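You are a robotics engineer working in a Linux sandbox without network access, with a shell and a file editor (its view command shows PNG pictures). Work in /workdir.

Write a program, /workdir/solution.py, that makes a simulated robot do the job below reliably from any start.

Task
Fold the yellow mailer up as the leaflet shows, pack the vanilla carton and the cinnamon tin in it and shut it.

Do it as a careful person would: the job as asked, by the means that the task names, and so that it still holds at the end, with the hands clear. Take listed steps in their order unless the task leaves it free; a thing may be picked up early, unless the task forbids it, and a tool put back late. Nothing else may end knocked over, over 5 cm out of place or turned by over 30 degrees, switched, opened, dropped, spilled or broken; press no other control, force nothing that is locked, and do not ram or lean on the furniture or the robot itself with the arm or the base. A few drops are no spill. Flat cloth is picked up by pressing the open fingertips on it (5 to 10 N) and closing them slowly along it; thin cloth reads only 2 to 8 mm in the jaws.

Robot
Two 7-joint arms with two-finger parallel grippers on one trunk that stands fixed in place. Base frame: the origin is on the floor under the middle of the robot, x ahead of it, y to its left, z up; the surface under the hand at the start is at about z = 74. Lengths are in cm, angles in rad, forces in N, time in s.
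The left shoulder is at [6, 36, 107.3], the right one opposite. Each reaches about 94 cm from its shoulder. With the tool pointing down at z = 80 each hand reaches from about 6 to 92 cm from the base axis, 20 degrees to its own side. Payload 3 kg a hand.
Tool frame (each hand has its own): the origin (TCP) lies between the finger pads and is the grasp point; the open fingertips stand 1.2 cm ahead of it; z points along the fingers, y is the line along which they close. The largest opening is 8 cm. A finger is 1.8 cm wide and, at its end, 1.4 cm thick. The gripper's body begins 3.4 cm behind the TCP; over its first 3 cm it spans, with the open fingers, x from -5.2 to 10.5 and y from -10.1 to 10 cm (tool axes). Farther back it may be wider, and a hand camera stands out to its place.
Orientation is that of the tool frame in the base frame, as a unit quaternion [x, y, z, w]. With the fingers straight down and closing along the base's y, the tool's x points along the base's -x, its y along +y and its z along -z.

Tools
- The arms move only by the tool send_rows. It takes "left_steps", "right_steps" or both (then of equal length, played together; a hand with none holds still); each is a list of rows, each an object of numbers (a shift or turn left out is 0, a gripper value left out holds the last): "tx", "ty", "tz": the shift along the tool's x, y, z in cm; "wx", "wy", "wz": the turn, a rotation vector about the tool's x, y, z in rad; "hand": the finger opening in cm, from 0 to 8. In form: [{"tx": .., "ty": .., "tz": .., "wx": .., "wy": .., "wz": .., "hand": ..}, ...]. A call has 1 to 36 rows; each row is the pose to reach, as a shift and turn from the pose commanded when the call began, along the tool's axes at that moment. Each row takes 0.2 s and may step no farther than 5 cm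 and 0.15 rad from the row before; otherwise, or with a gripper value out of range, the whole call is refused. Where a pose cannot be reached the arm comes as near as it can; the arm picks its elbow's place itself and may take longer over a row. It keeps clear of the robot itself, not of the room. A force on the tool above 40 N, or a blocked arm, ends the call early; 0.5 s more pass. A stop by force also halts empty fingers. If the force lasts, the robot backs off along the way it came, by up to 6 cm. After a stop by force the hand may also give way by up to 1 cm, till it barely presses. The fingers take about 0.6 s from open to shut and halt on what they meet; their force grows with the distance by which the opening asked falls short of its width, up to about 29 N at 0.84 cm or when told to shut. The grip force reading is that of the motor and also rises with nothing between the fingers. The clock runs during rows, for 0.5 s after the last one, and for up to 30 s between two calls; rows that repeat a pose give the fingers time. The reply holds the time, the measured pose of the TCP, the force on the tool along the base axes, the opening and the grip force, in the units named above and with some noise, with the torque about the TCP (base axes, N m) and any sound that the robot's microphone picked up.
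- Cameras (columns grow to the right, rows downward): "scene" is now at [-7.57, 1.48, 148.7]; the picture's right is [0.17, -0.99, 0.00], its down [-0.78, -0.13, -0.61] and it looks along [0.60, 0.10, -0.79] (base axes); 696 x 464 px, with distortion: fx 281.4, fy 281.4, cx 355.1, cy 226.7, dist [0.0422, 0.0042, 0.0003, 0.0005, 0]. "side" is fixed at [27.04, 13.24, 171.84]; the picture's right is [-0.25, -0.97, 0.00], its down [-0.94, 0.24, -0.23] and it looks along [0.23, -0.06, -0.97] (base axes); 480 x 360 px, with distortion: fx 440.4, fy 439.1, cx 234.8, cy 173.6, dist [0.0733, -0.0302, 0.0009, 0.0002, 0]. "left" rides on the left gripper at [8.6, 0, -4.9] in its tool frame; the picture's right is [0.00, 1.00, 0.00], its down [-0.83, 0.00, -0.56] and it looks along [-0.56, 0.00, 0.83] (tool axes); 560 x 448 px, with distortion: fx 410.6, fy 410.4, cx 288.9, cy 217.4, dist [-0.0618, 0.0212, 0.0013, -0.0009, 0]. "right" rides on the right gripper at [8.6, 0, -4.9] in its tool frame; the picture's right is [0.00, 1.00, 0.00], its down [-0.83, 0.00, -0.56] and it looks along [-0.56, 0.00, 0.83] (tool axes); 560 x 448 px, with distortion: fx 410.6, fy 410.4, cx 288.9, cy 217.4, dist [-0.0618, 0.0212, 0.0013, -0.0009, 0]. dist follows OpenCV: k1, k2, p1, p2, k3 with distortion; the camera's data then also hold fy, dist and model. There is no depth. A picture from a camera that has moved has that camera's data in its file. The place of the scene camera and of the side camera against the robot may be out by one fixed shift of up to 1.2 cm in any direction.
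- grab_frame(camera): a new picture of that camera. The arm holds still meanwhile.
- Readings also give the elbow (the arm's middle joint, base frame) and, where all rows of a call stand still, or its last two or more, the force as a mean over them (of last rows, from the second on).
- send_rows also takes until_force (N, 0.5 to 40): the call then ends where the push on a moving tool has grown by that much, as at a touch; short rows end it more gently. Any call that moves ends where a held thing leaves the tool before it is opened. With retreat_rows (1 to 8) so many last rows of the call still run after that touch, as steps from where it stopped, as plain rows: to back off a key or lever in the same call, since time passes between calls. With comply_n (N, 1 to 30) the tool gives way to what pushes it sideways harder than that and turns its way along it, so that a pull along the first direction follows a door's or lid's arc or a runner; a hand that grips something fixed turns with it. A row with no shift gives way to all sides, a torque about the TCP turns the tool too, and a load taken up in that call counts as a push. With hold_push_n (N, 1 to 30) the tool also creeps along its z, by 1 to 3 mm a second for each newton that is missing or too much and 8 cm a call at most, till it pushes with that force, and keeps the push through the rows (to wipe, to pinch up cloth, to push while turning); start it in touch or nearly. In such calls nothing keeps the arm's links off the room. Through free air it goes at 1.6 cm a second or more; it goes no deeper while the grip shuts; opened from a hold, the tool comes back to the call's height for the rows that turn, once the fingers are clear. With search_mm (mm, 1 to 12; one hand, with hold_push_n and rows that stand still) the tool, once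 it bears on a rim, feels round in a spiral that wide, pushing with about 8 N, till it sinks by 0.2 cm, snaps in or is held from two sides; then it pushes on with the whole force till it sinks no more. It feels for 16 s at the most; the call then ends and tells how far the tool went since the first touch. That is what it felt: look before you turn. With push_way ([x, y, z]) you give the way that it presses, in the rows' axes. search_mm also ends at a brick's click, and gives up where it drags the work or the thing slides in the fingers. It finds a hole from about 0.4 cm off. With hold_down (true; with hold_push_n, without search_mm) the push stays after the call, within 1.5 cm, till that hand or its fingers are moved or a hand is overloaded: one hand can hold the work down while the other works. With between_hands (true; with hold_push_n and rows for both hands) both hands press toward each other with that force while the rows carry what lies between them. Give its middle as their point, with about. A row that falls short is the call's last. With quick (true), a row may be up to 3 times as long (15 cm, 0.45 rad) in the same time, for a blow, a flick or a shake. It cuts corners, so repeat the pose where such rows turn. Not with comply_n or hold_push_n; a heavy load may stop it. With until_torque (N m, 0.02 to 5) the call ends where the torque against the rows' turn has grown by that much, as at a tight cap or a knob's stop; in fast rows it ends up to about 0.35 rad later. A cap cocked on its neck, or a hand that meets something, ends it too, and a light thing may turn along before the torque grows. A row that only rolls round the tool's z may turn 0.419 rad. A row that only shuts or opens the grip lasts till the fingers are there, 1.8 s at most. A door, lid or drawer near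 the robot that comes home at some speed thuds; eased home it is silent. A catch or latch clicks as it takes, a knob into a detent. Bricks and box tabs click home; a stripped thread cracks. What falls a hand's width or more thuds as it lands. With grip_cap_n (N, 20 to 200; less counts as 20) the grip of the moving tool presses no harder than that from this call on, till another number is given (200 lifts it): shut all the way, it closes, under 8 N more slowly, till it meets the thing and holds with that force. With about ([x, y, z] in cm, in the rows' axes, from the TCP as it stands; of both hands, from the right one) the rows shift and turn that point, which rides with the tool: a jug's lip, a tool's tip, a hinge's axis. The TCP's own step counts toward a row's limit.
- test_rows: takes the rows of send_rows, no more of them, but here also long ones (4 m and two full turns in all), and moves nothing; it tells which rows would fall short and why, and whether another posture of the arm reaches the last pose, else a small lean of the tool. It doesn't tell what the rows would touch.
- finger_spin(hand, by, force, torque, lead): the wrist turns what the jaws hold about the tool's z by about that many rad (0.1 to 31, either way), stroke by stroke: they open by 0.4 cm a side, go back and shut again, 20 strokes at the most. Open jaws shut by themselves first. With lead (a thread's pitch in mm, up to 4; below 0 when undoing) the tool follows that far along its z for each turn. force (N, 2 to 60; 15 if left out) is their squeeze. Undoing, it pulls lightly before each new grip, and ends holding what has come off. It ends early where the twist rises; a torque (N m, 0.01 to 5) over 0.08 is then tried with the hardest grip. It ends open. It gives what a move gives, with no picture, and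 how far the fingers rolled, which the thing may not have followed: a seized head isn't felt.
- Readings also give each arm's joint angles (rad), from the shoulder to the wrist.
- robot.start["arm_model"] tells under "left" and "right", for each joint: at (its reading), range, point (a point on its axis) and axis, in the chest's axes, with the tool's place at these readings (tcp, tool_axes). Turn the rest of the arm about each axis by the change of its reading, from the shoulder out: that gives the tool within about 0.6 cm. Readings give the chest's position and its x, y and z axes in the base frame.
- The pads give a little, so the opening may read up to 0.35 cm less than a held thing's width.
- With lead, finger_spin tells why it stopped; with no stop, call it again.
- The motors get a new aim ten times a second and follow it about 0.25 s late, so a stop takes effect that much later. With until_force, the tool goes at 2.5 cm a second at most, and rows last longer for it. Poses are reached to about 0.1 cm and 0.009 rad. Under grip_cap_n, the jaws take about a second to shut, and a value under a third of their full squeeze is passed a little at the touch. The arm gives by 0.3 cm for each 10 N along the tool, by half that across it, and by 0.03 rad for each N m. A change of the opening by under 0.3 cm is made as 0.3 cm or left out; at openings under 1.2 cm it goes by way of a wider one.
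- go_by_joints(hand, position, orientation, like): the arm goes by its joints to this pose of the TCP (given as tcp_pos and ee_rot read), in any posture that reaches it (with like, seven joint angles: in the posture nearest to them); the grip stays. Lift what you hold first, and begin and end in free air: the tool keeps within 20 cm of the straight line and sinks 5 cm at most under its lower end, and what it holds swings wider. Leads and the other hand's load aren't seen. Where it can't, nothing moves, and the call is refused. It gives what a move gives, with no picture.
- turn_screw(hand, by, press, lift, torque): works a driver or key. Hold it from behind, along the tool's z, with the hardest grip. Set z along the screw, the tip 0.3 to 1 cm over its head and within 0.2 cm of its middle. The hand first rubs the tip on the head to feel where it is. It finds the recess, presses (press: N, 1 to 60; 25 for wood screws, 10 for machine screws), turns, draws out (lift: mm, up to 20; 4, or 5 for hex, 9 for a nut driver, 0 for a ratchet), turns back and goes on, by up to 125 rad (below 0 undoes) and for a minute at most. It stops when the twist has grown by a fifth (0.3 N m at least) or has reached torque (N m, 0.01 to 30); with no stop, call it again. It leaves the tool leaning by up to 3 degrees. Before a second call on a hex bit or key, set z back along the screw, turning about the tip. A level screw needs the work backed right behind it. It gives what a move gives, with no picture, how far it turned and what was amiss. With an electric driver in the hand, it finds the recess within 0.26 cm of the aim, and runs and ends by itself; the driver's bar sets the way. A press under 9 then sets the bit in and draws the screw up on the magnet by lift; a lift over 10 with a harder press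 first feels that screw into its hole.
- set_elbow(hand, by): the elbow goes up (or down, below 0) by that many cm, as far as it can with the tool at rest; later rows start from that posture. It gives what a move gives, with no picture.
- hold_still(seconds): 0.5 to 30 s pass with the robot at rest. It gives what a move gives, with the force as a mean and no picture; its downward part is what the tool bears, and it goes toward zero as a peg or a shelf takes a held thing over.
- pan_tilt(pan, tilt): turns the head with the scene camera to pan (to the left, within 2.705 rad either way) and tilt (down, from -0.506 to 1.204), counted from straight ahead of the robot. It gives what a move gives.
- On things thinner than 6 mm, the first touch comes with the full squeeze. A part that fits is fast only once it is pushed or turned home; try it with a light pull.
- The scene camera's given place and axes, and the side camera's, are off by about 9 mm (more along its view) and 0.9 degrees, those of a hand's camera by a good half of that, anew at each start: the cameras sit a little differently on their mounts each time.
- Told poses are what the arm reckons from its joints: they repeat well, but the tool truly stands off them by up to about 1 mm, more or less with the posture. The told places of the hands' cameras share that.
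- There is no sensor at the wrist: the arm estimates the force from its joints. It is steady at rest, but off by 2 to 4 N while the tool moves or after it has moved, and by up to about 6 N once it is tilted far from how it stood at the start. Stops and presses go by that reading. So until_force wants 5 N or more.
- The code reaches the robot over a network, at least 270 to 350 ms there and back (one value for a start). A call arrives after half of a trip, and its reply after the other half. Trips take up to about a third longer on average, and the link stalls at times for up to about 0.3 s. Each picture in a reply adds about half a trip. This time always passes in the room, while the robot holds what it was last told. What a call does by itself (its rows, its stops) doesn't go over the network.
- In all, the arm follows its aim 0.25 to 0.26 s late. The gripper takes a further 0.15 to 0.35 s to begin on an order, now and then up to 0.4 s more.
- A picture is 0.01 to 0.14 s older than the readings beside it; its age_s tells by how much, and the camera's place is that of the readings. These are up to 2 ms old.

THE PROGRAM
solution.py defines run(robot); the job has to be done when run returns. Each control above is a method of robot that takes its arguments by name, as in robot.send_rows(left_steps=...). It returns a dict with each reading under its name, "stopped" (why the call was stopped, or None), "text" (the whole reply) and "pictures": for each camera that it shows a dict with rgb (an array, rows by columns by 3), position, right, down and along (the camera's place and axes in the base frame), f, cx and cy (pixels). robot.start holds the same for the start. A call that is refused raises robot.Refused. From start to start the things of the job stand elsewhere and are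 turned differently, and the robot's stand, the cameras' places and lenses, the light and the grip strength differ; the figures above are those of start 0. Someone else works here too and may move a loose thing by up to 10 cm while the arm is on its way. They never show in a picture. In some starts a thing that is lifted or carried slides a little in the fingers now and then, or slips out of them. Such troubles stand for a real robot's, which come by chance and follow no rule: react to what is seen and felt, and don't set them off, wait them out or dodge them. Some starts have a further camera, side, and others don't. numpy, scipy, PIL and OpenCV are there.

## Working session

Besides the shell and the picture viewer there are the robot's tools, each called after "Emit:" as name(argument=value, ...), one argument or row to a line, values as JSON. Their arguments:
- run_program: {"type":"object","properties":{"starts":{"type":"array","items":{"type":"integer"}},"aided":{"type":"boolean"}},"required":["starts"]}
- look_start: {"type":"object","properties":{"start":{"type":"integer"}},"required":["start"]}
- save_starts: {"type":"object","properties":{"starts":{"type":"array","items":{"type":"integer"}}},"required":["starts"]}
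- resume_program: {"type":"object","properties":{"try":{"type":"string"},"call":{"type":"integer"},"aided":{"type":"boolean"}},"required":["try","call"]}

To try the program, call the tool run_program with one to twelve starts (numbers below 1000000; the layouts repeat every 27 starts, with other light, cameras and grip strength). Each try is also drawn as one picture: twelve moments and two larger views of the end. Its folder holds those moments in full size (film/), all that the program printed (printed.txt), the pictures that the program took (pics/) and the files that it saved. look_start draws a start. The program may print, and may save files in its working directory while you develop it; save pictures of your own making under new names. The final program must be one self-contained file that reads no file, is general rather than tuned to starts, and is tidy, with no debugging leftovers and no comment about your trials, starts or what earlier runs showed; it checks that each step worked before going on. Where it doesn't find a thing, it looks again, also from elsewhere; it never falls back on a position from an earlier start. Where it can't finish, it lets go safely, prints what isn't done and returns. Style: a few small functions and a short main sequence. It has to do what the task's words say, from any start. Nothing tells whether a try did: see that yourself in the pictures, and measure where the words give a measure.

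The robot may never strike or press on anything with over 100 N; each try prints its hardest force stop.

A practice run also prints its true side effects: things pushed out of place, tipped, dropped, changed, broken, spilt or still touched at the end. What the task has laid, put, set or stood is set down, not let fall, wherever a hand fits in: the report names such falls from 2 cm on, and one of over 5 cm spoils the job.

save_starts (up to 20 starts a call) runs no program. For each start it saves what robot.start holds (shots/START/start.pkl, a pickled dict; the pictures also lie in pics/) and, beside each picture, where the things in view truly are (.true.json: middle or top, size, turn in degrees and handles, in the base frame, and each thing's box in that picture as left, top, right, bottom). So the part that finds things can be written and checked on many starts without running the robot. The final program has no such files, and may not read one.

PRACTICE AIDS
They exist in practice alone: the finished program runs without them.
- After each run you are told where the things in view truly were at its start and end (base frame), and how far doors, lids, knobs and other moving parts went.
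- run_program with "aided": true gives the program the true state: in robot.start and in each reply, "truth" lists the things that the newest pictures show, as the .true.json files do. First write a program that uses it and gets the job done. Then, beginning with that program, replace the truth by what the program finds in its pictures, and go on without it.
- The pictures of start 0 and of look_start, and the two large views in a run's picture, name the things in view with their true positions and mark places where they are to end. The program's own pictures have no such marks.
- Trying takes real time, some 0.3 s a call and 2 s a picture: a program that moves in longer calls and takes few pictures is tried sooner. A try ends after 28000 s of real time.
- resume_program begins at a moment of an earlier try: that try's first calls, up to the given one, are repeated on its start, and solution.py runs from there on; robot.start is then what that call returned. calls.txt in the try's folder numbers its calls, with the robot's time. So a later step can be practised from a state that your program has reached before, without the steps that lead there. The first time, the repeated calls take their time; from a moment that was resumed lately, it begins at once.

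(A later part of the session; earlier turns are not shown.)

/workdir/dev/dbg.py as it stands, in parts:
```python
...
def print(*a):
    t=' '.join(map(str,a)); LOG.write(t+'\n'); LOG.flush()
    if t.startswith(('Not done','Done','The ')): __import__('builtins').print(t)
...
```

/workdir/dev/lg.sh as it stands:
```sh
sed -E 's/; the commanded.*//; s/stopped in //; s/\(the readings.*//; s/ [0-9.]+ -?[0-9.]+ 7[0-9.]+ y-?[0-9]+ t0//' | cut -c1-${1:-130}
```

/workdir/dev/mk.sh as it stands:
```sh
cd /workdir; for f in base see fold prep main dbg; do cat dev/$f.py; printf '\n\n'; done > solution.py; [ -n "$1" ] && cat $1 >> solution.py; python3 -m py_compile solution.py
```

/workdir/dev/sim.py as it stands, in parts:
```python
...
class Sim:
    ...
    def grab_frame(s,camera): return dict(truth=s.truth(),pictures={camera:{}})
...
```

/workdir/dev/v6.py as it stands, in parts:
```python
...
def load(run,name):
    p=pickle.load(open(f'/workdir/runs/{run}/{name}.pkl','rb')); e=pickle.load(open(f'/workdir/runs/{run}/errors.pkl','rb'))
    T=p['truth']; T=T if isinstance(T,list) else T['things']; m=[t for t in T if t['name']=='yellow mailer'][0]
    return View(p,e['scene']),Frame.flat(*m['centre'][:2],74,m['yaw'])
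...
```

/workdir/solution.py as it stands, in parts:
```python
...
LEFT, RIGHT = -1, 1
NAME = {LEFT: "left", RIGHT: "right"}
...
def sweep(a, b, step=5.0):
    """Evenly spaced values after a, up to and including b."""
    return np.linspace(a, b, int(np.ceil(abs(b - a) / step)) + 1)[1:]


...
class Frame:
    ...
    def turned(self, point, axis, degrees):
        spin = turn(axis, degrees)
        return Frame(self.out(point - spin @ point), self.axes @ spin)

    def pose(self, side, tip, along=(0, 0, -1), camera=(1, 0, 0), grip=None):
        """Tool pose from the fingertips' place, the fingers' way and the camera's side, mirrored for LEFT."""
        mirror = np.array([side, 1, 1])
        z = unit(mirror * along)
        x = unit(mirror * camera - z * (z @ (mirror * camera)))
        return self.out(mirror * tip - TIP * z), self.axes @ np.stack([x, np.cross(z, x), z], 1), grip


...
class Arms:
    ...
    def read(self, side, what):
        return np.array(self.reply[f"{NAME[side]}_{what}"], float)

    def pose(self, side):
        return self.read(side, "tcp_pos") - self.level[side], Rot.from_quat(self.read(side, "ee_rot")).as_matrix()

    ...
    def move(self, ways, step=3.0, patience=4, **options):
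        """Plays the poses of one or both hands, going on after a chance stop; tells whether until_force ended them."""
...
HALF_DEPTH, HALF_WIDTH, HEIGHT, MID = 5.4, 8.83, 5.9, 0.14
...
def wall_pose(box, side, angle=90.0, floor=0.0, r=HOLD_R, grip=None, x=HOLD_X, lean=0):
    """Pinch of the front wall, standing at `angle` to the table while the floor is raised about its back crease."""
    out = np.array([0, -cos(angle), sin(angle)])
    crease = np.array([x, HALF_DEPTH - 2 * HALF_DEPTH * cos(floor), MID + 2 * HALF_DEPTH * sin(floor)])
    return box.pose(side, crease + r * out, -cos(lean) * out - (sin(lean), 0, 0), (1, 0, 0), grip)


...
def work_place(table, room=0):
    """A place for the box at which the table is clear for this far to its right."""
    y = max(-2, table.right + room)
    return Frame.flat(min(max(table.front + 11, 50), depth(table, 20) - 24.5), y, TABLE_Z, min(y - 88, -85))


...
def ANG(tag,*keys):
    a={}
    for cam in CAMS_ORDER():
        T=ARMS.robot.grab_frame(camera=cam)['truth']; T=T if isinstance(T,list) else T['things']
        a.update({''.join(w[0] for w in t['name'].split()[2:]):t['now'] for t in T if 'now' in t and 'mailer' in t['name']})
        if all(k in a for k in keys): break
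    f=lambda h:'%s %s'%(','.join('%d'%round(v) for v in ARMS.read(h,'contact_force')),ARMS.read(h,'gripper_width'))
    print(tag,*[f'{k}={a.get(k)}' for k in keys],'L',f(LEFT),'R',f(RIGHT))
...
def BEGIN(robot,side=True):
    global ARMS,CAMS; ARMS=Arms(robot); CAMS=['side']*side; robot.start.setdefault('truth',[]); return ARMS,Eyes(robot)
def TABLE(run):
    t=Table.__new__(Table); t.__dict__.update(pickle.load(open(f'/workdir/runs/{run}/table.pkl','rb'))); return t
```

```bash
cd /workdir; cat dev/prep.py
```

```text
HUB = np.array([0, 4.2, 0])
HAND_CORNERS = np.array([(x, y * s, z) for s in (-1, 1) for x, y, z in (
    (2.8, 10.2, -6), (-2.8, 10.2, -6), (10.9, 1.8, -7), (9.3, 1.8, -4.7), (-5.2, 1.8, -4.8), (0, 5.4, 1.2))])
CORNERS = {"front": (13.47, -5.55), "rear": (13.47, 5.55), "wing": (7.27, 21.72)}


def clearance(table, pose):
    """How far a hand stays from the things behind and to the right of the table's clear part."""
    x, y, z = (HAND_CORNERS @ pose[1].T + pose[0]).T
    return min((y - table.right).min(), (table.back(y) + (z - TABLE_Z) / 4 - x).min())


def outward(side, pose):
    """How far the hand's camera is turned from facing the robot toward the hand's own side."""
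    return np.degrees(np.arctan2(-side * pose[1][1, 0], -pose[1][0, 0]))


def look_pose(side, target, azimuth, distance):
    """The hand's camera looks at the target from the robot's side, or from `azimuth` farther outward."""
    way = np.array([sin(azimuth), -cos(azimuth), 0])
    tip = way * (0.56 * distance - 8.6) + (0, 0, 0.83 * distance - 6.1)
    return Frame.flat(*target[:2], TABLE_Z, -90).pose(side, tip, camera=way, grip=8)


def look_from(arms, eyes, side, *where):
    arms.move({side: [look_pose(side, *where)]}, step=4.5)
    return eyes.look(side)


def survey(arms, eyes):
    """Looks at the blank from several places to learn how the cameras sit, and measures the table."""
    for _ in range(3):
        views = [eyes.look()]
        rough = match_blank(views[0])[1]
        middle = np.minimum(rough.out(HUB), (60, 20, TABLE_Z))
        for side in NAME:
            for across, azimuth, distance in ((6, 0, 45), (-6, 0, 32), (-2, 120, 40)):
                views.append(look_from(arms, eyes, side, middle + (0, across * side, 0), azimuth, distance))
            arms.move({side: [Frame.flat(*rough.origin, -90).pose(side, (0, 0, 12), grip=0)]}, step=4.5)
            arms.touch(side, TABLE_Z + CARD)
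            arms.rest(side)
        quality = calibrate(views, list(eyes.errors.values()), rough)[1]
        print('calibration', round(quality, 2))  # DEV
        if quality > 0.5:
            return Table(views[0])
    raise GiveUp("the mailer was not found")


def find_blank(eyes):
    for _ in range(3):
        view = eyes.look()
        blank, share = refine(view, match_blank(view)[1], BLANK_RIM)
        print('   blank share', round(share, 2))  # DEV
        if share > 0.4:
            return blank
    raise GiveUp("the flat mailer was lost from sight")


def still_there(eyes, blank):
    """Whether what the hands leave visible of the blank still lies in this place."""
    frame, share = refine(eyes.look(), blank, BLANK_RIM)
    print('   still', frame.into(blank.origin)[:2].round(2), round(frame.yaw - blank.yaw, 1), round(share, 2))  # DEV
    return share > 0.15 and frame.near(blank, 0.6, 2)


def item_guesses(view, table, item):
    """Likely places of the item on the clear part of the table, within reach of the hand that takes it."""
    across = (-14, table.left - 2) if item.side == LEFT else (table.right + 1, 14)
    low, high = np.array([(table.front + 1, table.front + 48), across]).T
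    return [place for place in search_item(view, item, low, high) if place[0] < table.back(place[1])]


def room(box, places, half_width=9.0):
    """How far the nearest of these places lies outside the folded box."""
    outside = np.abs(box.into(places)[..., :2]) - (half_width, 5.6)
    return np.linalg.norm(outside.clip(0), axis=-1).min()


def close_views(arms, eyes, table, item, box):
    """Looks closely at likely patches, picked from the head's view and then from the hand's."""
    last = eyes.seen.get(item)
    for across in (None, 20, 0):
        view = eyes.look() if across is None else look_from(arms, eyes, item.side, (table.front + 20, -across * item.side), 0, 50)
        guesses = [guess for guess in item_guesses(view, table, item) if not box or room(box, guess) > 1]
        for guess in sorted(guesses, key=lambda p: last is None or np.linalg.norm(p - last) > 3)[:4]:
            for azimuth in (0, 60):
                yield look_from(arms, eyes, item.side, guess, azimuth, 40 if box and room(box, guess) < 16 else 25), guess
        arms.rest(item.side)


def find_item(arms, eyes, table, item, box=None):
    """The first patch that shows the item's shape, colour and print, or else the best one without print."""
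    best, found = 0.5, None
    for view, guess in close_views(arms, eyes, table, item, box):
        score, printed, place = match_item(view, item, guess)
        if score > (0.42 if printed else best) and (not box or room(box, place.origin) > 1):
            best, found = score, place
            if printed:
                break
    require(found, f"the {item.name} was not found")
    eyes.seen[item] = found.origin
    return found


def item_pose(place, lift=0.0, grip=None, tilt=0.0, lean=0.0):
    """Grip across an item that lies at `place` with its length along that frame's y."""
    tips = np.array([0, -0.5, GRIP_HEIGHT + lift])
    return place.turned(tips, (0, 1, 0), tilt).turned(tips, (1, 0, 0), lean).pose(RIGHT, tips, camera=(0, -1, 0), grip=grip)


def choose_grip(table, item, place):
    """The best grip that keeps the hand off the things around: its frame, its lean, and whether it suits packing."""
    grips = []
    for spin, twist, lean in product((0, 180, 90, 270)[:4 if item is TIN else 2], (0, -20, 20), (0, -28)):
        frame = place.turned(np.zeros(3), (0, 0, 1), spin + twist)
        pose = item_pose(frame, lean=lean)
        if -65 < outward(item.side, pose) < 150 and not (spin % 180 and twist):
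            cost = abs(twist) + abs(lean) + spin % 180 + abs(outward(item.side, pose) - 35) / 50
            grips.append((cost - 100 * min(clearance(table, pose), 0), frame, lean, not (lean or spin % 180)))
    return min(grips, key=lambda grip: grip[0])[1:]


def holds(arms, item):
    return ITEM_HEIGHT - 0.4 < arms.read(item.side, "gripper_width") < item.size[1] + 0.8


def pick(arms, item, frame, lean=0.0):
    """Grips the item lightly; tells whether it is in the jaws."""
    arms.move({item.side: [item_pose(frame, 13, 8, lean=lean), item_pose(frame, 1.6, lean=lean)]})
    if arms.move({item.side: [item_pose(frame, lean=lean)]}, step=0.4, until_force=8):
        return False
    arms.grip(item.side, 0, grip_cap_n=20)
    print('   pick', item.name, frame.yaw.round(), lean, arms.read(item.side, 'gripper_width'))  # DEV
    return holds(arms, item)


def release(arms, item):
    arms.grip(item.side, 8, grip_cap_n=200)
    arms.shift(item.side, (0, 0, 12))
    arms.rest(item.side)


def gap(blanks, places):
    """The distance from each place to the nearest of the blank's positions."""
    outline = cv2.convexHull(np.float32(OUTLINE)) if len(blanks) > 1 else np.float32(OUTLINE)
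    return np.min([[-cv2.pointPolygonTest(outline, tuple(point[:2]), True) for point in blank.into(places)]
                   for blank in blanks], 0)


def stowing_place(table, item):
    y = np.clip(lane(table) - 25 * item.side, table.right + 11.5, table.left - 5)
    return np.array([min(table.front + 33, table.back(y) - 5.5), y, TABLE_Z])


def choose_spot(eyes, table, item, path, yaws, lean):
    """The free place nearest to the item's stowing place where the hand has room."""
    home = stowing_place(table, item)
    places = home + [(x, y, 0) for x in range(-28, 8, 2) for y in range(-22, 23, 2)]
    x, y, _ = places.T
    places = places[(x > table.front + 4) & (x < np.minimum(table.back(y) - 5, 80 + lean / 3)) & (y < table.left - 3)]
    costs = np.linalg.norm(places - home, axis=1) + 30 * (6.5 - gap(path, places)).clip(0)
    for other in eyes.seen.keys() - {item}:
        costs += 30 * (13 - np.linalg.norm(places - eyes.seen[other], axis=1)).clip(0)
    spots = [(cost + yaw_cost, Frame.flat(*place, yaw)) for cost, place in zip(costs, places) for yaw_cost, yaw in enumerate(yaws)]
    return min(spots, key=lambda spot: spot[0] - 50 * min(clearance(table, item_pose(spot[1], lean=lean)), 0))[1]


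def stow(arms, eyes, table, item, path, box=None):
    """Lays an item toward the back of the table, beside the lane and off the blank's path."""
    for _ in range(4):
        frame, lean, _ = choose_grip(table, item, find_item(arms, eyes, table, item, box))
        spot = choose_spot(eyes, table, item, path, (-90, frame.yaw) if lean else (-90,), lean)
        done = pick(arms, item, frame, lean)
        if done:
            inward = Frame(np.minimum(frame.origin, spot.origin) * (1, 0, 1) + np.maximum(frame.origin, spot.origin) * (0, 1, 0), frame.axes)
            way = [frame, inward, Frame(inward.origin, spot.axes), spot]
            arms.move({item.side: [item_pose(place, 2.5, lean=lean) for place in way]})
            arms.move({item.side: [item_pose(spot, 0.05, lean=lean)]}, step=0.4, until_force=8)
            done = holds(arms, item)
        release(arms, item)
        if done:
            eyes.seen[item] = spot.origin
            return
    raise GiveUp(f"the {item.name} could not be moved out of the way")


def where_is(arms, eyes, table, item):
    """The item's place as last seen, if the head's view still shows it there; else it is sought anew."""
    last = eyes.seen.get(item)
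    if last is None or not any(np.linalg.norm(p - last) < 2.5 for p in item_guesses(eyes.look(), table, item)):
        find_item(arms, eyes, table, item)
        arms.rest(item.side)
    return eyes.seen[item]


def lane(table):
    return np.clip(0, table.left - 48, table.left - 27)


def depth(table, width):
    """How far back the table is clear within this distance of the lane."""
    return table.back(lane(table) + np.arange(-width, width)).min()


def blank_path(table, blank, goal):
    """Frames that take the blank to where it has room to turn, turn it, and take it to its goal."""
    start, end = (np.r_[frame.out(HUB)[:2], wrap(frame.yaw + 90)] for frame in (blank, goal))
    middle = np.clip(depth(table, 15) - 26, table.front + 12, max(table.front + 12, 47)), lane(table)
    stops = [start, end] if abs(start[2]) < 25 else [start, np.r_[middle, start[2]], np.r_[middle, 0], end]
    path = [blank]
    for a, b in zip(stops, stops[1:]):
        for t in sweep(0, 1, 1 / max(1, np.linalg.norm((b - a) / (1.5, 1.5, 4)))):
            x, y, yaw = a + t * (b - a)
            path.append(Frame.flat(x, y, TABLE_Z, yaw - 90).shifted(-HUB))
    return path


def corner_pose(blank, flap, corner, camera, play=0.15, z=0.15):
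    """Closed fingertips in a hollow corner of the blank's outline."""
    x, y = CORNERS[corner]
    half = (0.9, FINGER) if camera[0] else (FINGER, 0.9)
    return blank.pose(flap, (x + half[0] + play, y + np.sign(y) * (half[1] + play), z), camera=camera, grip=0)


def choose_corners(table, path):
    """The two opposite corners, one for each hand, with which the hands can follow the path farthest."""
    def follow(side, corner):
        poses = takewhile(lambda pose: -30 < outward(side, pose) < 165 and clearance(table, pose) > 0,
                          (corner_pose(blank, *corner) for blank in path))
        poses = list(poses)
        return len(poses) - sum(abs(outward(side, pose) - 60) for pose in poses) / (200 * len(path)), corner, poses
    choices = []
    for far, flap, side, slant in product(("rear", "wing"), NAME, NAME, (1.1, 2.0)):
        best = {hand: max((follow(hand, (*corner, camera)) for camera in ((1, 0, 0), (-1, 0, 0), (0, 1, 0), (0, -1, 0))),
                          key=lambda way: way[0]) for hand, corner in ((side, (flap, far)), (-side, (-flap, "front")))}
        apart = [left[0] - right[0] for left, right in zip(best[LEFT][2], best[RIGHT][2])]
        count = len(list(takewhile(lambda d: abs(d[0]) < slant * d[1], apart)))
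        choices.append((count > 3 or count == len(path), -slant, count, {hand: way[1] for hand, way in best.items()}))
    *_, count, corners = max(choices, key=lambda choice: choice[:3])
    return corners, path[:count]


def slide_blank(arms, eyes, table, path):
    """Cages the blank between two fingertips and guides it along as much of the path as they can."""
    corners, path = choose_corners(table, path)
    require(len(path) > 1, "the flat mailer lies where the hands cannot turn it")
    print('   slide', corners, len(path))  # DEV

    def way(*stations):
        return {side: [corner_pose(blank, *corner, *how) for blank, *how in stations] for side, corner in corners.items()}
    for side, (above,) in way((path[0], 1.2, 13)).items():
        arms.move({side: [(rest_pose(side)[0], *above[1:]), above]}, step=4.5)
    arms.move(way((path[0], 1.2, 0.8)))
    if still_there(eyes, path[0]):
        arms.move(way((path[0], 1.2)), step=0.2)
        arms.move(way((path[0],)), step=0.5); DBG('caged')
        arms.move(way(*[(blank,) for blank in path])); DBG('slid', path[-1])
        arms.move(way((path[-1], 0.8), (path[-1], 1.2, 1.5)), step=0.5)
    arms.move({side: [(p + (0, 0, 11), r, None), (rest_pose(side)[0], r, None)] for side, (p, r) in arms.aim.items()}, step=4.5)
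    arms.rest(LEFT, RIGHT)


def bring_to_edge(arms, eyes, table):
    """Clears the items away and lays the blank so that its front wall overhangs the table's edge."""
    goal = Frame.flat(max(table.front + HALF_DEPTH, 36), lane(table), TABLE_Z, -90)
    for _ in range(14):
        places = {item: where_is(arms, eyes, table, item) for item in (TIN, CARTON)}
        blank = find_blank(eyes); DBG('blank', blank)
        there = blank.near(goal, 0.8, 2.5)
        path = [blank] if there else blank_path(table, blank, goal)
        in_way = [item for item, place in places.items() if gap(path, [place])[0] < np.hypot(*item.size) / 2 + 0.5
                  or there and np.linalg.norm(place - stowing_place(table, item)) > 3]
        if in_way:
            stow(arms, eyes, table, in_way[0], path)
        elif there:
            return blank
        else:
            slide_blank(arms, eyes, table, path)
    raise GiveUp("the flat mailer could not be brought to the table's edge")
```

```bash
cd /workdir; cat dev/main.py; for s in 108 84 91 100 107 110 114 117 120 122 125 128; do echo == $s; grep '  !' runs/075_start$s/log.txt | cut -c1-170; done
```

```text
FORWARD = 0.9


def find_box(eyes, near):
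    for _ in range(3):
        view = eyes.look()
        box, share = match_box(view, near)
        print('   box', box.into(near.origin)[:2].round(2), round(box.yaw - near.yaw, 1), 'share %.2f' % share, seen_inside(view, box, CARTON), seen_inside(view, box, TIN)); DBG('found', box)  # DEV
        if share > 0.55:
            return box
    raise GiveUp("the folded mailer was lost from sight")


def carry(arms, side, hold, place):
    arms.move({side: [wall_pose(place, side, **hold)]}, step=1.5)


def move_box(arms, side, box, place):
    hold = dict(x=5.5, lean=20, r=3)
    take_hold(arms, box, side, hold)
    carry(arms, side, hold, place)
    let_go(arms, place, side)


def fetch_back(arms, eyes, table, box, item):
    """Draws the box aside from an item that lies close to it, lays the item away, and puts the box back."""
    aside = box.shifted((-14 * item.side, 0, 0))
    move_box(arms, -item.side, box, aside)
    stow(arms, eyes, table, item, [box], aside); DBG('fetched')
    move_box(arms, -item.side, find_box(eyes, aside), box)
    return find_box(eyes, box)


def take_up(arms, eyes, table, box, item):
    """Grips the item as packing needs it, after laying it anew if it lies awkwardly; returns the grip's frame."""
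    for _ in range(6):
        frame, _, plain = choose_grip(table, item, find_item(arms, eyes, table, item, box))
        frame = frame.shifted((0, -FORWARD, 0))
        p, r, _ = item_pose(frame)
        if room(box, np.vstack([HAND_CORNERS, HAND_CORNERS / 2]) @ r.T + p, 12.8) < 1.2:
            arms.rest(item.side)
            box = fetch_back(arms, eyes, table, box, item)
        elif not plain:
            stow(arms, eyes, table, item, [box], box)
        elif pick(arms, item, frame):
            return frame
        else:
            release(arms, item)
    raise GiveUp(f"the {item.name} could not be picked up")


def put_in(arms, box, item, frame):
    """Carries the held item low round the lid's wing and over the side wall; tells whether it was set down inside."""
    side = item.side

    def at(x, lift, tilt=0):
        return item_pose(box.shifted((x * side, 0.3 - FORWARD, CARD)), lift, tilt=-tilt * side)
    x, y, _ = box.into(frame.origin)
    wide = box.shifted((side * max(side * x, 24.5), y, 0))
    arms.move({side: [item_pose(frame, 2), item_pose(Frame(wide.origin, frame.axes), 2), item_pose(wide, 2),
                      at(24.5, 1.7), at(13.5, 7.5), at(3.1, 7.5, 6), at(3.1, 2.8, 6)]})
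    if holds(arms, item):
        arms.move({side: [at(3.1, 0.45, 6)]}, step=0.4, until_force=10); DBG('lowered')
    set_down = holds(arms, item) and arms.pose(side)[0][2] < at(3.1, 1.3)[0][2]
    arms.grip(side, arms.read(side, "gripper_width") + 1, grip_cap_n=200)
    arms.move({side: [at(3.1, 8, 6), at(24, 14)]})
    arms.rest(side); DBG('packed')
    return set_down


def pack(arms, eyes, table, box, item):
    """Goes on until the item lies in the box; returns where the box stands."""
    for _ in range(4):
        frame = take_up(arms, eyes, table, box, item)
        box = find_box(eyes, box)
        set_down = put_in(arms, box, item, frame)
        box = find_box(eyes, box)
        if set_down:
            return box
        if seen_inside(eyes.look(), box, item):
            print(f"The {item.name} slipped out of the jaws and fell into the box.")
            return box
        box = fetch_back(arms, eyes, table, box, item)
    raise GiveUp(f"the {item.name} could not be packed")


def work_place(table, room=0):
    """A place for the box at which the table is clear for this far to its right."""
    y = max(-2, table.right + room)
    return Frame.flat(min(max(table.front + 11, 50), depth(table, 20) - 24.5), y, TABLE_Z, min(y - 88, -85))


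def fold_tray(arms, eyes, table):
    middle, box, last = (work_place(table, room) for room in (0, 43, 39))
    for _ in range(3):
        blank = bring_to_edge(arms, eyes, table)
        if take_front_wall(arms, eyes, blank):
            break
    require(arms.pinches(LEFT), "the front wall could not be lifted")
    roll_back_wall(arms, blank, box, 143)
    fold_ears(arms, box, RIGHT); DBG('ears', box)
    carry(arms, LEFT, {}, middle)
    tip_outer_wall(arms, middle, RIGHT, {})
    hold = dict(lean=20)
    hand_over(arms, middle, RIGHT, hold)
    arms.move({RIGHT: [wall_pose(middle, RIGHT, a, **hold) for a in sweep(90, 60)]})
    fold_ears(arms, middle, LEFT, front=False)
    arms.move({RIGHT: [wall_pose(middle, RIGHT, a, **hold) for a in sweep(60, 85)]}); DBG('ear', middle)
    hold = dict(angle=85, x=7.4, r=1.4, lean=8)
    hand_over(arms, middle, LEFT, hold)
    carry(arms, LEFT, hold, box)
    trap_back_wall(arms, box, RIGHT, hold)
    raise_outer_wall(arms, box, RIGHT)
    roll_inner_wall(arms, box, RIGHT)
    arms.move({LEFT: [wall_pose(box, LEFT, **dict(hold, angle=90))]}, step=0.2)
    carry(arms, LEFT, dict(hold, angle=90), middle)
    hold = dict(lean=20, x=5.5)
    hand_over(arms, middle, RIGHT, hold)
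    fold_ears(arms, middle, LEFT, back=False)
    tip_outer_wall(arms, middle, LEFT, hold)
    raise_outer_wall(arms, middle, LEFT)
    roll_inner_wall(arms, middle, LEFT)
    carry(arms, RIGHT, hold, last)
    let_go(arms, last, RIGHT); DBG('tray', last); SHOT('tray', 'scene')
    return last


def shut(arms, eyes, box, place):
    """Creases the lid's wings and tuck flap while the other hand holds the box in its place, and shuts the lid."""
    SHOT('packed', 'scene')  # DEV
    for side, hold in ((RIGHT, dict(x=5, lean=28, r=3.1)), (LEFT, dict(x=4, lean=-12, r=3))):
        take_hold(arms, box, side, hold)
        carry(arms, side, hold, place)
        crease_wing(arms, place, -side)
        if side == RIGHT:
            crease_tuck(arms, place, LEFT)
        let_go(arms, place, side); SHOT('wing%d' % side, 'scene')
        box = find_box(eyes, place)
    shut_lid(arms, box, LEFT)
    arms.rest(LEFT, RIGHT); DBG('end'); SHOT('end', 'scene')
    require(looks_shut(eyes.look(), box), "the lid is not seen to be shut")


def stand_clear(arms):
    """Opens both hands and lifts them off the work."""
    for side in NAME:
        arms.grip(side, 8, grip_cap_n=200)
        p, r = arms.aim[side]
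        if p[2] < TABLE_Z + 21:
            arms.move({side: [(p - 6 * r[:, 2], r, None), (p - 6 * r[:, 2] + (0, 0, 12), r, None)]}, 1.0, until_force=15)


def run(robot):
    arms, eyes = Arms(robot), Eyes(robot)
    global ARMS, CAMS; ARMS = arms; CAMS = list(robot.start['pictures'])  # DEV
    left_to_do = ["fold the mailer", "pack the vanilla carton", "pack the cinnamon tin", "shut the mailer"]
    try:
        arms.rest(LEFT, RIGHT)
        table = survey(arms, eyes); SAVE('table', table); SAVE('errors', eyes.errors); SAVE('level', arms.level)
        box = place = fold_tray(arms, eyes, table)
        left_to_do.pop(0)
        for item in (CARTON, TIN):
            box = pack(arms, eyes, table, box, item)
            left_to_do.pop(0)
        shut(arms, eyes, box, place)
        print("Done: the mailer is folded, packed and shut.")
    except (GiveUp, robot.Refused) as reason:
        print(f"Not done: {', '.join(left_to_do)} ({reason}).")
        stand_clear(arms)
== 108
  ! 529.6  ['stopped in row 4 (left hand): the held thing left the tool; the commanded pose is now the measured one']
== 84
  ! 406.6  ['stopped in row 3 (right hand): the held thing left the tool; the commanded pose is now the measured one']
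  ! 507.5  ['stopped in row 3 (left hand): the held thing left the tool; the commanded pose is now the measured one']
  ! 586.0  ["stopped in row 4 (right hand): the force on the tool changed by as much as was asked; the commanded pose now lies on the row's line, as far along as t"]
== 91
  ! 455.0  ['stopped in row 4 (right hand): the held thing left the tool; the commanded pose is now the measured one']
  ! 557.7  ['stopped in row 4 (left hand): the held thing left the tool; the commanded pose is now the measured one']
  ! 640.9  ['stopped in row 9 (right hand): the held thing left the tool; the commanded pose is now the measured one']
== 100
  ! 534.8  ['stopped in row 3 (left hand): the held thing left the tool; the commanded pose is now the measured one']
== 107
  ! 441.5  ['stopped in row 3 (right hand): the held thing left the tool; the commanded pose is now the measured one']
  ! 535.8  ['stopped in row 3 (left hand): the held thing left the tool; the commanded pose is now the measured one']
== 110
  ! 441.4  ['stopped in row 3 (right hand): the held thing left the tool; the commanded pose is now the measured one']
  ! 537.9  ['stopped in row 4 (left hand): the held thing left the tool; the commanded pose is now the measured one']
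== 114
  ! 467.6  ['stopped in row 10 (right hand): the held thing left the tool; the commanded pose is now the measured one']
  ! 572.2  ['stopped in row 3 (left hand): the held thing left the tool; the commanded pose is now the measured one']
== 117
  ! 388.4  ['stopped in row 10 (right hand): the held thing left the tool; the commanded pose is now the measured one']
  ! 488.9  ['stopped in row 4 (left hand): the held thing left the tool; the commanded pose is now the measured one']
== 120
  ! 364.9  ['stopped in row 3 (right hand): the held thing left the tool; the commanded pose is now the measured one']
  ! 463.1  ['stopped in row 3 (left hand): the held thing left the tool; the commanded pose is now the measured one']
== 122
  ! 379.2  ['stopped in row 10 (right hand): the held thing left the tool; the commanded pose is now the measured one']
  ! 480.7  ['stopped in row 3 (left hand): the held thing left the tool; the commanded pose is now the measured one']
== 125
  ! 333.3  ['stopped in row 1 (right hand): the held thing left the tool; the commanded pose is now the measured one']
  ! 430.5  ['stopped in row 4 (left hand): the held thing left the tool; the commanded pose is now the measured one']
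== 128
  ! 344.4  ['stopped in row 11 (left hand): the force on the tool passed its limit at 40 N (the readings are from after the stop); the commanded pose is now the me']
  ! 449.9  ['stopped in row 10 (right hand): the held thing left the tool; the commanded pose is now the measured one']
  ! 551.7  ['stopped in row 4 (left hand): the held thing left the tool; the commanded pose is now the measured one']
```

```bash
cd /workdir; grep -v '^  *item\|^   box' runs/075_start128/log.txt | sh dev/lg.sh 150 | sed -n 10,50p; echo; echo ==== 91; sh dev/lg.sh 140 < runs/075_start91/log.txt | tail -62
```

```text
   blank share 0.98
134 blank err -0.06 0.09 yaw -0.3  L 0,3,-1 8.0 R 0,0,0 8.0  [vanilla]
   slide {-1: (-1, 'rear', (1, 0, 0)), 1: (1, 'front', (1, 0, 0))} 8
   still [-0.04  0.02] 0.1 0.76
154 slid err 1.00 2.05 yaw -7.0  L 0,-1,0 0.0 R 0,-1,-1 0.0 
   blank share 0.91
172 blank err -0.12 0.06 yaw -0.4  L -1,0,1 0.0 R -1,2,-1 0.0 
   slide {-1: (-1, 'rear', (1, 0, 0)), 1: (1, 'front', (1, 0, 0))} 4
   still [0.06 0.05] -0.3 0.59
193 slid err 0.40 0.85 yaw -3.0  L -2,-1,0 0.0 R -1,-1,-1 0.0 
   blank share 0.87
205 blank err -0.18 0.08 yaw 0.1  L 1,-2,0 0.0 R -1,0,-1 0.0 
   slide {-1: (-1, 'rear', (1, 0, 0)), 1: (1, 'front', (1, 0, 0))} 2
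   still [0.15 0.04] -0.5 0.57
225 slid err 0.20 0.25 yaw 0.0  L -1,-1,1 0.0 R -1,0,-1 0.0 
   blank share 0.85
238 blank err -0.15 0.15 yaw -0.4  L -1,0,-1 0.0 R -1,1,0 0.0 
260 pinned err -0.15 0.15 yaw -0.4  L -2,-1,1 7.96 R -3,-5,20 8.0 
   still [ 0.03 -0.07] -0.1 0.45
266 near err -0.25 0.35 yaw -1.4 fw=53.6 L -5,-3,-4 2.08 R -1,-2,20 8.0 
269 shut err -0.25 0.25 yaw -0.4 fw=58.3 L 0,2,3 0.26 R -1,-2,19 8.0 
279 up err -0.15 0.15 yaw -0.4 fw=88.3 L -1,-3,5 0.24 R -2,0,7 8.0 
287 most 49.2 -0.1 77.8 y-90 t138 bw=137.7 fw=-11.5 L 6,-4,16 0.24 R 0,0,7 8.0 
306 down err -0.20 0.00 yaw 0.0 bw=59.2 fw=90.2 L 2,0,8 0.22 R -1,1,-1 8.0 
336 ears err -0.20 0.00 yaw 0.0 bw=65.9 fw=89.6 rbe=80 rfe=84 L 0,0,6 0.24 R 0,2,0 5.96 
  ! 344.4  ['row 11 (left hand): the force on the tool passed its limit at 40 N 
346 back err -0.30 0.00 yaw 0.0 fw=90.8 row=23 L 0,0,6 0.24 R 0,0,0 5.96 
363 handed err -0.20 0.10 yaw 0.0 fw=88.8 L 0,1,-1 3.04 R -1,-1,0 0.28 
406 handed err -0.20 0.00 yaw 0.0 fw=83.8 lbe=82 row=19 L 0,-1,0 0.28 R -2,2,-1 2.98 
416 pushed bw=87.9 L -1,-1,2 0.28 R 0,0,-1 7.96 
419 trapped bw=87.3 fw=91.3 L -4,1,7 0.28 R 0,-1,-3 7.96 
431 raised rbe=89 rfe=89 row=88 L -2,-1,6 0.28 R -2,-2,0 0.0 
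  ! 449.9  ['row 10 (right hand): the held thing left the tool
452 170 bw=84.9 riw=109 rwt=70 L 0,0,10 0.28 R 0,2,1 1.88 
456 squeezed 50.1 -2.0 74.5 y-90 t2  L -2,-2,11 0.28 R 1,4,-5 0.96 
  ~ 461.3 heard: click, click
461 pressed bw=86.5 riw=100 rwt=81 L 1,-4,7 0.28 R -2,0,20 0.96 
466 seated riw=87 rwt=93 L 2,-3,7 0.28 R -4,0,18 3.04 
475 out err -0.20 0.10 yaw 0.0 rwt=92 L -1,0,8 0.28 R -1,1,0 3.04 
494 handed err -0.30 0.00 yaw 0.0 bw=87.7 fw=89.7 L 0,1,0 2.98 R -2,-1,-1 0.28 
521 back err -0.40 0.00 yaw 0.0 lfe=88 low=23 L 0,0,-1 5.98 R 0,-1,0 0.28 

==== 91
556 170 liw=80 lwt=84 L -2,-3,2 2.28 R 1,3,-1 0.29 
  ! 557.7  ['row 4 (left hand): the held thing left the tool
562 squeezed 54.8 -1.8 74.5 y-90 t2 liw=109 lwt=70 L -1,2,-5 1.02 R 1,-3,2 0.29 
  ~ 566.6 heard: click, click
567 pressed bw=89.0 liw=100 lwt=81 L -6,6,17 0.95 R 2,-3,-1 0.29 
572 seated liw=89 lwt=91 L -4,1,14 2.96 R 2,-1,-2 0.29 
579 out err -0.10 -0.05 yaw 0.0 lwt=90 L -2,-1,-1 2.96 R 0,0,0 0.29 
588 up err 0.05 -0.05 yaw 0.0  L -1,0,0 2.96 R 1,0,-2 8.01 
596 tray err 0.05 -0.05 yaw 0.0  L 0,0,-2 2.96 R -1,1,1 8.01 
   item vanilla carton 0.54 0.14 0.047 [77.5  25.03 74.  ] 88.0
   pick vanilla carton -92.0 0.0 2.89
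   box [-0.12 -0.11] 0.8 share 0.93 False False
608 found err -0.08 -0.16 yaw -0.8  L 0,1,0 2.89 R 0,0,-1 8.01 
617 lowered rwt=90 L -1,-1,-1 2.89 R -2,1,0 8.01  [vanilla 54.2 7.2 75.6 y-173 t6]
625 packed  L 0,1,0 3.89 R 0,1,0 8.01 
   box [-0.01  0.01] -0.1 share 0.95 True False
625 found err -0.08 -0.15 yaw -0.7  L 0,1,0 3.89 R 0,1,0 8.01 
   item cinnamon tin 0.8 0.44 0.047 [ 76.68 -23.15  74.  ] 90.0
   pick cinnamon tin -90.0 0.0 4.15
   box [-0.    0.02] -0.1 share 0.93 True False
637 found err -0.09 -0.14 yaw -0.6  L 0,0,-2 3.89 R -1,0,0 4.15 
  ! 640.9  ['row 9 (right hand): the held thing left the tool
653 packed  L -1,0,0 3.89 R -2,1,0 1.0  [cinnamo 68.2 -21.9 74.8 y0 t0]
   box [0.01 0.  ] 0.0 share 0.93 True False
653 found err -0.08 -0.14 yaw -0.7  L -1,0,0 3.89 R -2,1,0 1.0 
666 taken err -0.16 0.07 yaw 0.3  L -2,0,0 0.29 R -2,0,0 1.0 
677 up err -0.23 0.07 yaw 0.3  L -1,0,-1 8.01 R -2,1,-1 1.0  [vanilla]
   item cinnamon tin 0.82 0.44 0.045 [ 68.23 -21.88  74.  ] 90.0
   pick cinnamon tin -90.0 0 4.15
706 fetched  L -1,-1,-1 8.01 R 0,0,0 8.01  [cinnamo 76.6 -23.3 74.8 y0 t0]
   box [-0.09 -0.1 ] -0.3 share 0.93 True False
706 found err -0.32 -0.03 yaw 0.6  L -1,-1,-1 8.01 R 0,0,0 8.01 
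720 taken err -0.21 0.06 yaw -0.4  L -3,1,-1 0.29 R 0,0,0 8.01 
730 up err -0.27 -0.02 yaw 0.3  L 0,-1,-2 8.01 R -1,-1,1 8.01  [vanilla]
   box [ 0.15 -0.12] 0.5 share 0.91 True False
737 found err -0.12 -0.13 yaw -0.2  L 0,0,0 8.01 R 0,0,1 8.01 
   item cinnamon tin 0.77 0.44 0.046 [ 76.78 -23.23  74.  ] 90.0
   pick cinnamon tin -90.0 0.0 4.15
   box [ 0. -0.] 0.3 share 0.93 True False
748 found err -0.11 -0.13 yaw -0.5  L 0,-1,-1 8.01 R 0,0,1 4.15 
756 lowered  L 0,0,0 8.01 R -2,-1,1 4.15  [cinnamo 55.5 1.3 75.6 y6 t6]
765 packed  L -2,0,-1 8.01 R -1,1,0 5.13 
   box [0.   0.04] -0.2 share 0.93 True True
765 found err -0.11 -0.09 yaw -0.3  L -2,0,-1 8.01 R -1,1,0 5.13 
779 taken err -0.20 0.02 yaw -0.3  L -1,-1,-1 8.01 R 2,0,0 0.29 
793 wing3 54.8 4.4 74.2 y-85 t1 l=1 llw=172 L -2,0,0 0.7 R 3,-1,1 0.29 
812 tuck2 bw=87.6 l=14 llw=96 tf=93 L 0,0,6 6.02 R -2,0,1 0.31 
826 up err -0.15 -0.04 yaw 0.0 bw=89.4 l=8 tf=47 L -1,-1,0 4.0 R 1,1,0 8.01 
   box [0.1  0.05] 1.0 share 0.93 True True
834 found err -0.05 0.02 yaw -1.0  L -1,-1,-1 4.0 R -1,0,0 8.01 
847 taken err -0.05 0.02 yaw -0.0  L -1,0,0 0.29 R -1,1,1 8.01 
861 wing3 l=1 rlw=172 tf=38 L 0,2,0 0.29 R 4,-3,0 0.66 
877 up err -0.05 0.05 yaw 0.0 l=4 rlw=97 L 0,0,-1 8.01 R 0,1,0 3.16 
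   box [0.02 0.06] 0.5 share 0.88 True True
884 found err -0.03 0.12 yaw -0.5  L -1,-2,-2 8.01 R -1,1,0 3.16 
894 press rwt=92 L 0,0,1 8.01 R 3,2,16 5.97 
903 shut1 l=19 rwt=93 tf=108 L -2,1,6 4.27 R 4,1,15 5.97 
910 shut4 bw=91.0 l=64 riw=84 rwt=95 tf=112 L -1,1,3 5.12 R 4,1,15 5.97 
920 shut6 l=91 tf=88 L -2,1,5 7.48 R 4,0,-2 5.97 
928 end  L -1,0,-1 7.46 R 1,0,0 5.97 
   lid [1. 1.] [ 0.  -0.2  0. ] 0.92168635
Done: the mailer is folded, packed and shut.
```

```bash
cd /workdir; grep -n -i 'grater' runs/075_start108/log.txt | cut -c1-200; ls runs/075_start108; for s in 108 84 91 100 107 110 114 117 120 122 125 128; do echo -n "$s: "; grep -c squeezed runs/075_start$s/log.txt; done
```

```text
calls.txt
end.pkl
errors.pkl
film
film.png
level.pkl
log.txt
packed.pkl
pics
printed.txt
solution.py
table.pkl
tray.pkl
wing-1.pkl
wing1.pkl
108: 2
84: 2
91: 3
100: 2
107: 2
110: 3
114: 2
117: 2
120: 2
122: 2
125: 2
128: 2
```

```bash
cd /workdir; grep -n ' 34[0-9]\.' runs/075_start128/calls.txt | cut -c1-250; head -3 runs/075_start128/calls.txt | cut -c1-200; grep -l 'limit at 40' runs/*/log.txt | tr '\n' ' '; echo; grep -H 'limit at 40' runs/0[5-7]*/log.txt | cut -c1-110
```

```text
170:170 341.1 s send_rows
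171:171 344.4 s send_rows
172:172 346.0 s send_rows
173:173 346.3 s grab_frame
1 2.1 s send_rows
2 6.0 s go_by_joints
3 9.6 s go_by_joints
runs/048_start33/log.txt runs/052_start62/log.txt runs/052_start64/log.txt runs/052_start73/log.txt runs/052_start80/log.txt runs/071_start86/log.txt runs/075_start128/log.txt 
runs/052_start62/log.txt:  ! 295.2  ['stopped in row 6 (left hand): the force on the tool passed its limit at 
runs/052_start64/log.txt:  ! 775.1  ['stopped in row 10 (left hand): the force on the tool passed its limit at
runs/052_start73/log.txt:  ! 713.0  ['stopped in row 15 (left hand): the force on the tool passed its limit at
runs/052_start80/log.txt:  ! 522.3  ['stopped in row 9 (left hand): the force on the tool passed its limit at 
runs/071_start86/log.txt:  ! 648.3  ['stopped in row 6 (left hand): the force on the tool passed its limit at 
runs/071_start86/log.txt:  ! 649.7  ['stopped in row 3 (left hand): the force on the tool passed its limit at 
runs/075_start128/log.txt:  ! 344.4  ['stopped in row 11 (left hand): the force on the tool passed its limit a
```

View /workdir/runs/075_start108/film.png

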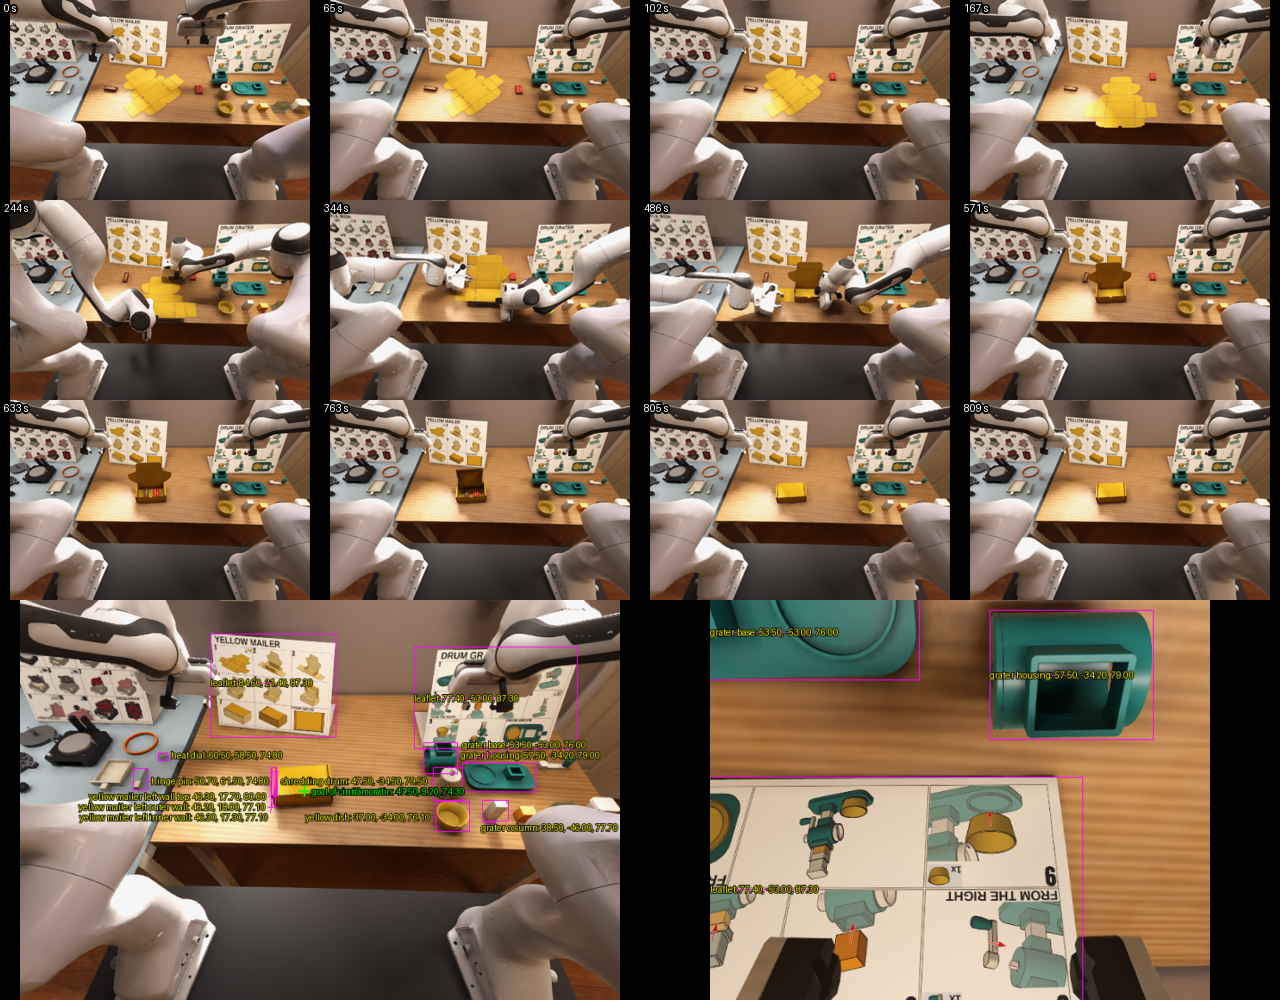

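```bash
cd /workdir; cat > /tmp/h.py <<'E'
import pickle,glob,json,os
for run in ['075_start108']+sorted(os.path.basename(p) for p in glob.glob('runs/0[56]*_start81')+glob.glob('runs/0[56]*_start54')+glob.glob('runs/0[56]*_start27')):
  for n in ('tray','packed','wing1','wing-1','end'):
    f=f'runs/{run}/{n}.pkl'
    if not os.path.exists(f): continue
    p=pickle.load(open(f,'rb')); T=p['truth']; T=T if isinstance(T,list) else T['things']
    for t in T:
        if t['name'] in('grater housing',): print(run,n,t['name'],t['centre'],t['yaw'],t.get('size'))
E
python3 /tmp/h.py; python3 - <<'E'
import json,glob
for f in glob.glob('/workdir/shots/0/pics/*scene*.true.json')+glob.glob('/workdir/shots/0/*.true.json'):
    T=json.load(open(f)); T=T if isinstance(T,list) else T['things']
    for t in T:
        if 'centre' in t and t['centre'][1]<-25: print(t['name'],t['centre'],t['yaw'],t.get('size'))
    break
E
ls runs/075_start108/pics | head -80 | tr '\n' ' '
```

```text
075_start108 tray grater housing [57.5, -34.2, 79.0] -89.0 [8.0, 6.7, 10.1]
075_start108 packed grater housing [57.5, -34.2, 79.0] -89.0 [8.0, 6.7, 10.1]
075_start108 wing1 grater housing [57.5, -34.2, 79.0] -89.0 [8.0, 6.7, 10.1]
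075_start108 wing-1 grater housing [57.5, -34.2, 79.0] -89.0 [8.0, 6.7, 10.1]
075_start108 end grater housing [57.5, -34.2, 79.0] -89.0 [8.0, 6.7, 10.1]
052_start54 tray grater housing [57.5, -34.2, 79.0] -89.0 [8.0, 6.7, 10.1]
052_start54 packed grater housing [57.5, -34.2, 79.0] -89.0 [8.0, 6.7, 10.1]
052_start54 wing1 grater housing [57.5, -34.2, 79.0] -89.0 [8.0, 6.7, 10.1]
052_start54 end grater housing [57.5, -34.2, 79.0] -89.0 [8.0, 6.7, 10.1]
grater housing [57.5, -34.0, 79.0] -90.0 [8.0, 6.7, 10.1]
shredding drum [47.5, -34.5, 79.5] -90.0 [5.6, 5.6, 11.0]
yellow dish [37.0, -34.0, 76.1] -90.0 [8.6, 8.4, 4.3]
000_left.json 000_left.png 000_right.json 000_right.png 000_scene.json 000_scene.png 000_side.json 000_side.png 005_scene.json 005_scene.png 007_left.json 007_left.png 010_left.json 010_left.png 012_left.json 012_left.png 023_right.json 023_right.png 025_right.json 025_right.png 028_right.json 028_right.png 037_scene.json 037_scene.png 039_right.json 039_right.png 043_scene.json 043_scene.png 045_left.json 045_left.png 048_left.json 048_left.png 051_scene.json 051_scene.png 052_side.json 052_side.png 053_scene.json 053_scene.png 055_right.json 055_right.png 068_scene.json 068_scene.png 069_scene.json 069_scene.png 070_scene.json 070_scene.png 071_side.json 071_side.png 076_scene.json 076_scene.png 081_side.json 081_side.png 089_scene.json 089_scene.png 090_scene.json 090_scene.png 091_scene.json 091_scene.png 092_side.json 092_side.png 097_scene.json 097_scene.png 101_side.json 101_side.png 108_scene.json 108_scene.png 109_scene.json 109_scene.png 110_scene.json 110_scene.png 111_side.json 111_side.png 112_scene.json 112_scene.png 114_left.json 114_left.png 116_left.json 116_left.png 128_scene.json 128_scene.png 
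```

```bash
cd /workdir; cp solution.py dev/good_075.py; cat dev/x4.py | head -12; cat > dev/x5.py <<'E'
def run(robot):
    arms,eyes=BEGIN(robot); table=TABLE('075_start128')
    arms.level.update(pickle.load(open('/workdir/runs/075_start128/level.pkl','rb'))); arms.aim={s:arms.pose(s) for s in NAME}
    box=work_place(table,0); side=RIGHT; hold={}
    crease = np.array([side * HALF_WIDTH, 0, MID])
    print(box.origin,box.yaw,arms.level)
    for a in list(sweep(0,55))+list(sweep(55,0,11)):
        arms.move({-side:[wall_pose(box.turned(crease, (0, side, 0), a), -side, **hold)]})
        print(a,arms.read(LEFT,'contact_force'),arms.read(LEFT,'ft_torque'),arms.read(LEFT,'joint angles'),(arms.pose(LEFT)[0]-arms.aim[LEFT][0]).round(2))
        if a in (45,55): ANG('a','row','rbe','rfe','bw','fw','l','rlw'); robot.grab_frame(camera='scene')
E
sh dev/mk.sh dev/x5.py
```

```text
def run(robot):
    global lift_in
    arms,eyes=BEGIN(robot); R='058_start86'; table=TABLE(R); box=work_place(table,39); side=LEFT
    lv=pickle.load(open(f'/workdir/runs/{R}/level.pkl','rb')); arms.level=lv; arms.aim={s:arms.pose(s) for s in NAME}
    eyes.errors=pickle.load(open(f'/workdir/runs/{R}/errors.pkl','rb')); SAVE('errors',eyes.errors)
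    arms.aim[RIGHT]=wall_pose(box,RIGHT,x=5.5,lean=20)[:2]
    let_go(arms,box,RIGHT); place=box
    real=lift_in; DROPS={CARTON:[3.0],TIN:[]}
    def dropping(arms,box,item,frame):
        if not DROPS[item]: return real(arms,box,item,frame)
        at=DROPS[item].pop(0); x, y, _ = box.into(frame.origin)
        wide = box.shifted((item.side * max(item.side * x, 24.5), y, 0))
```

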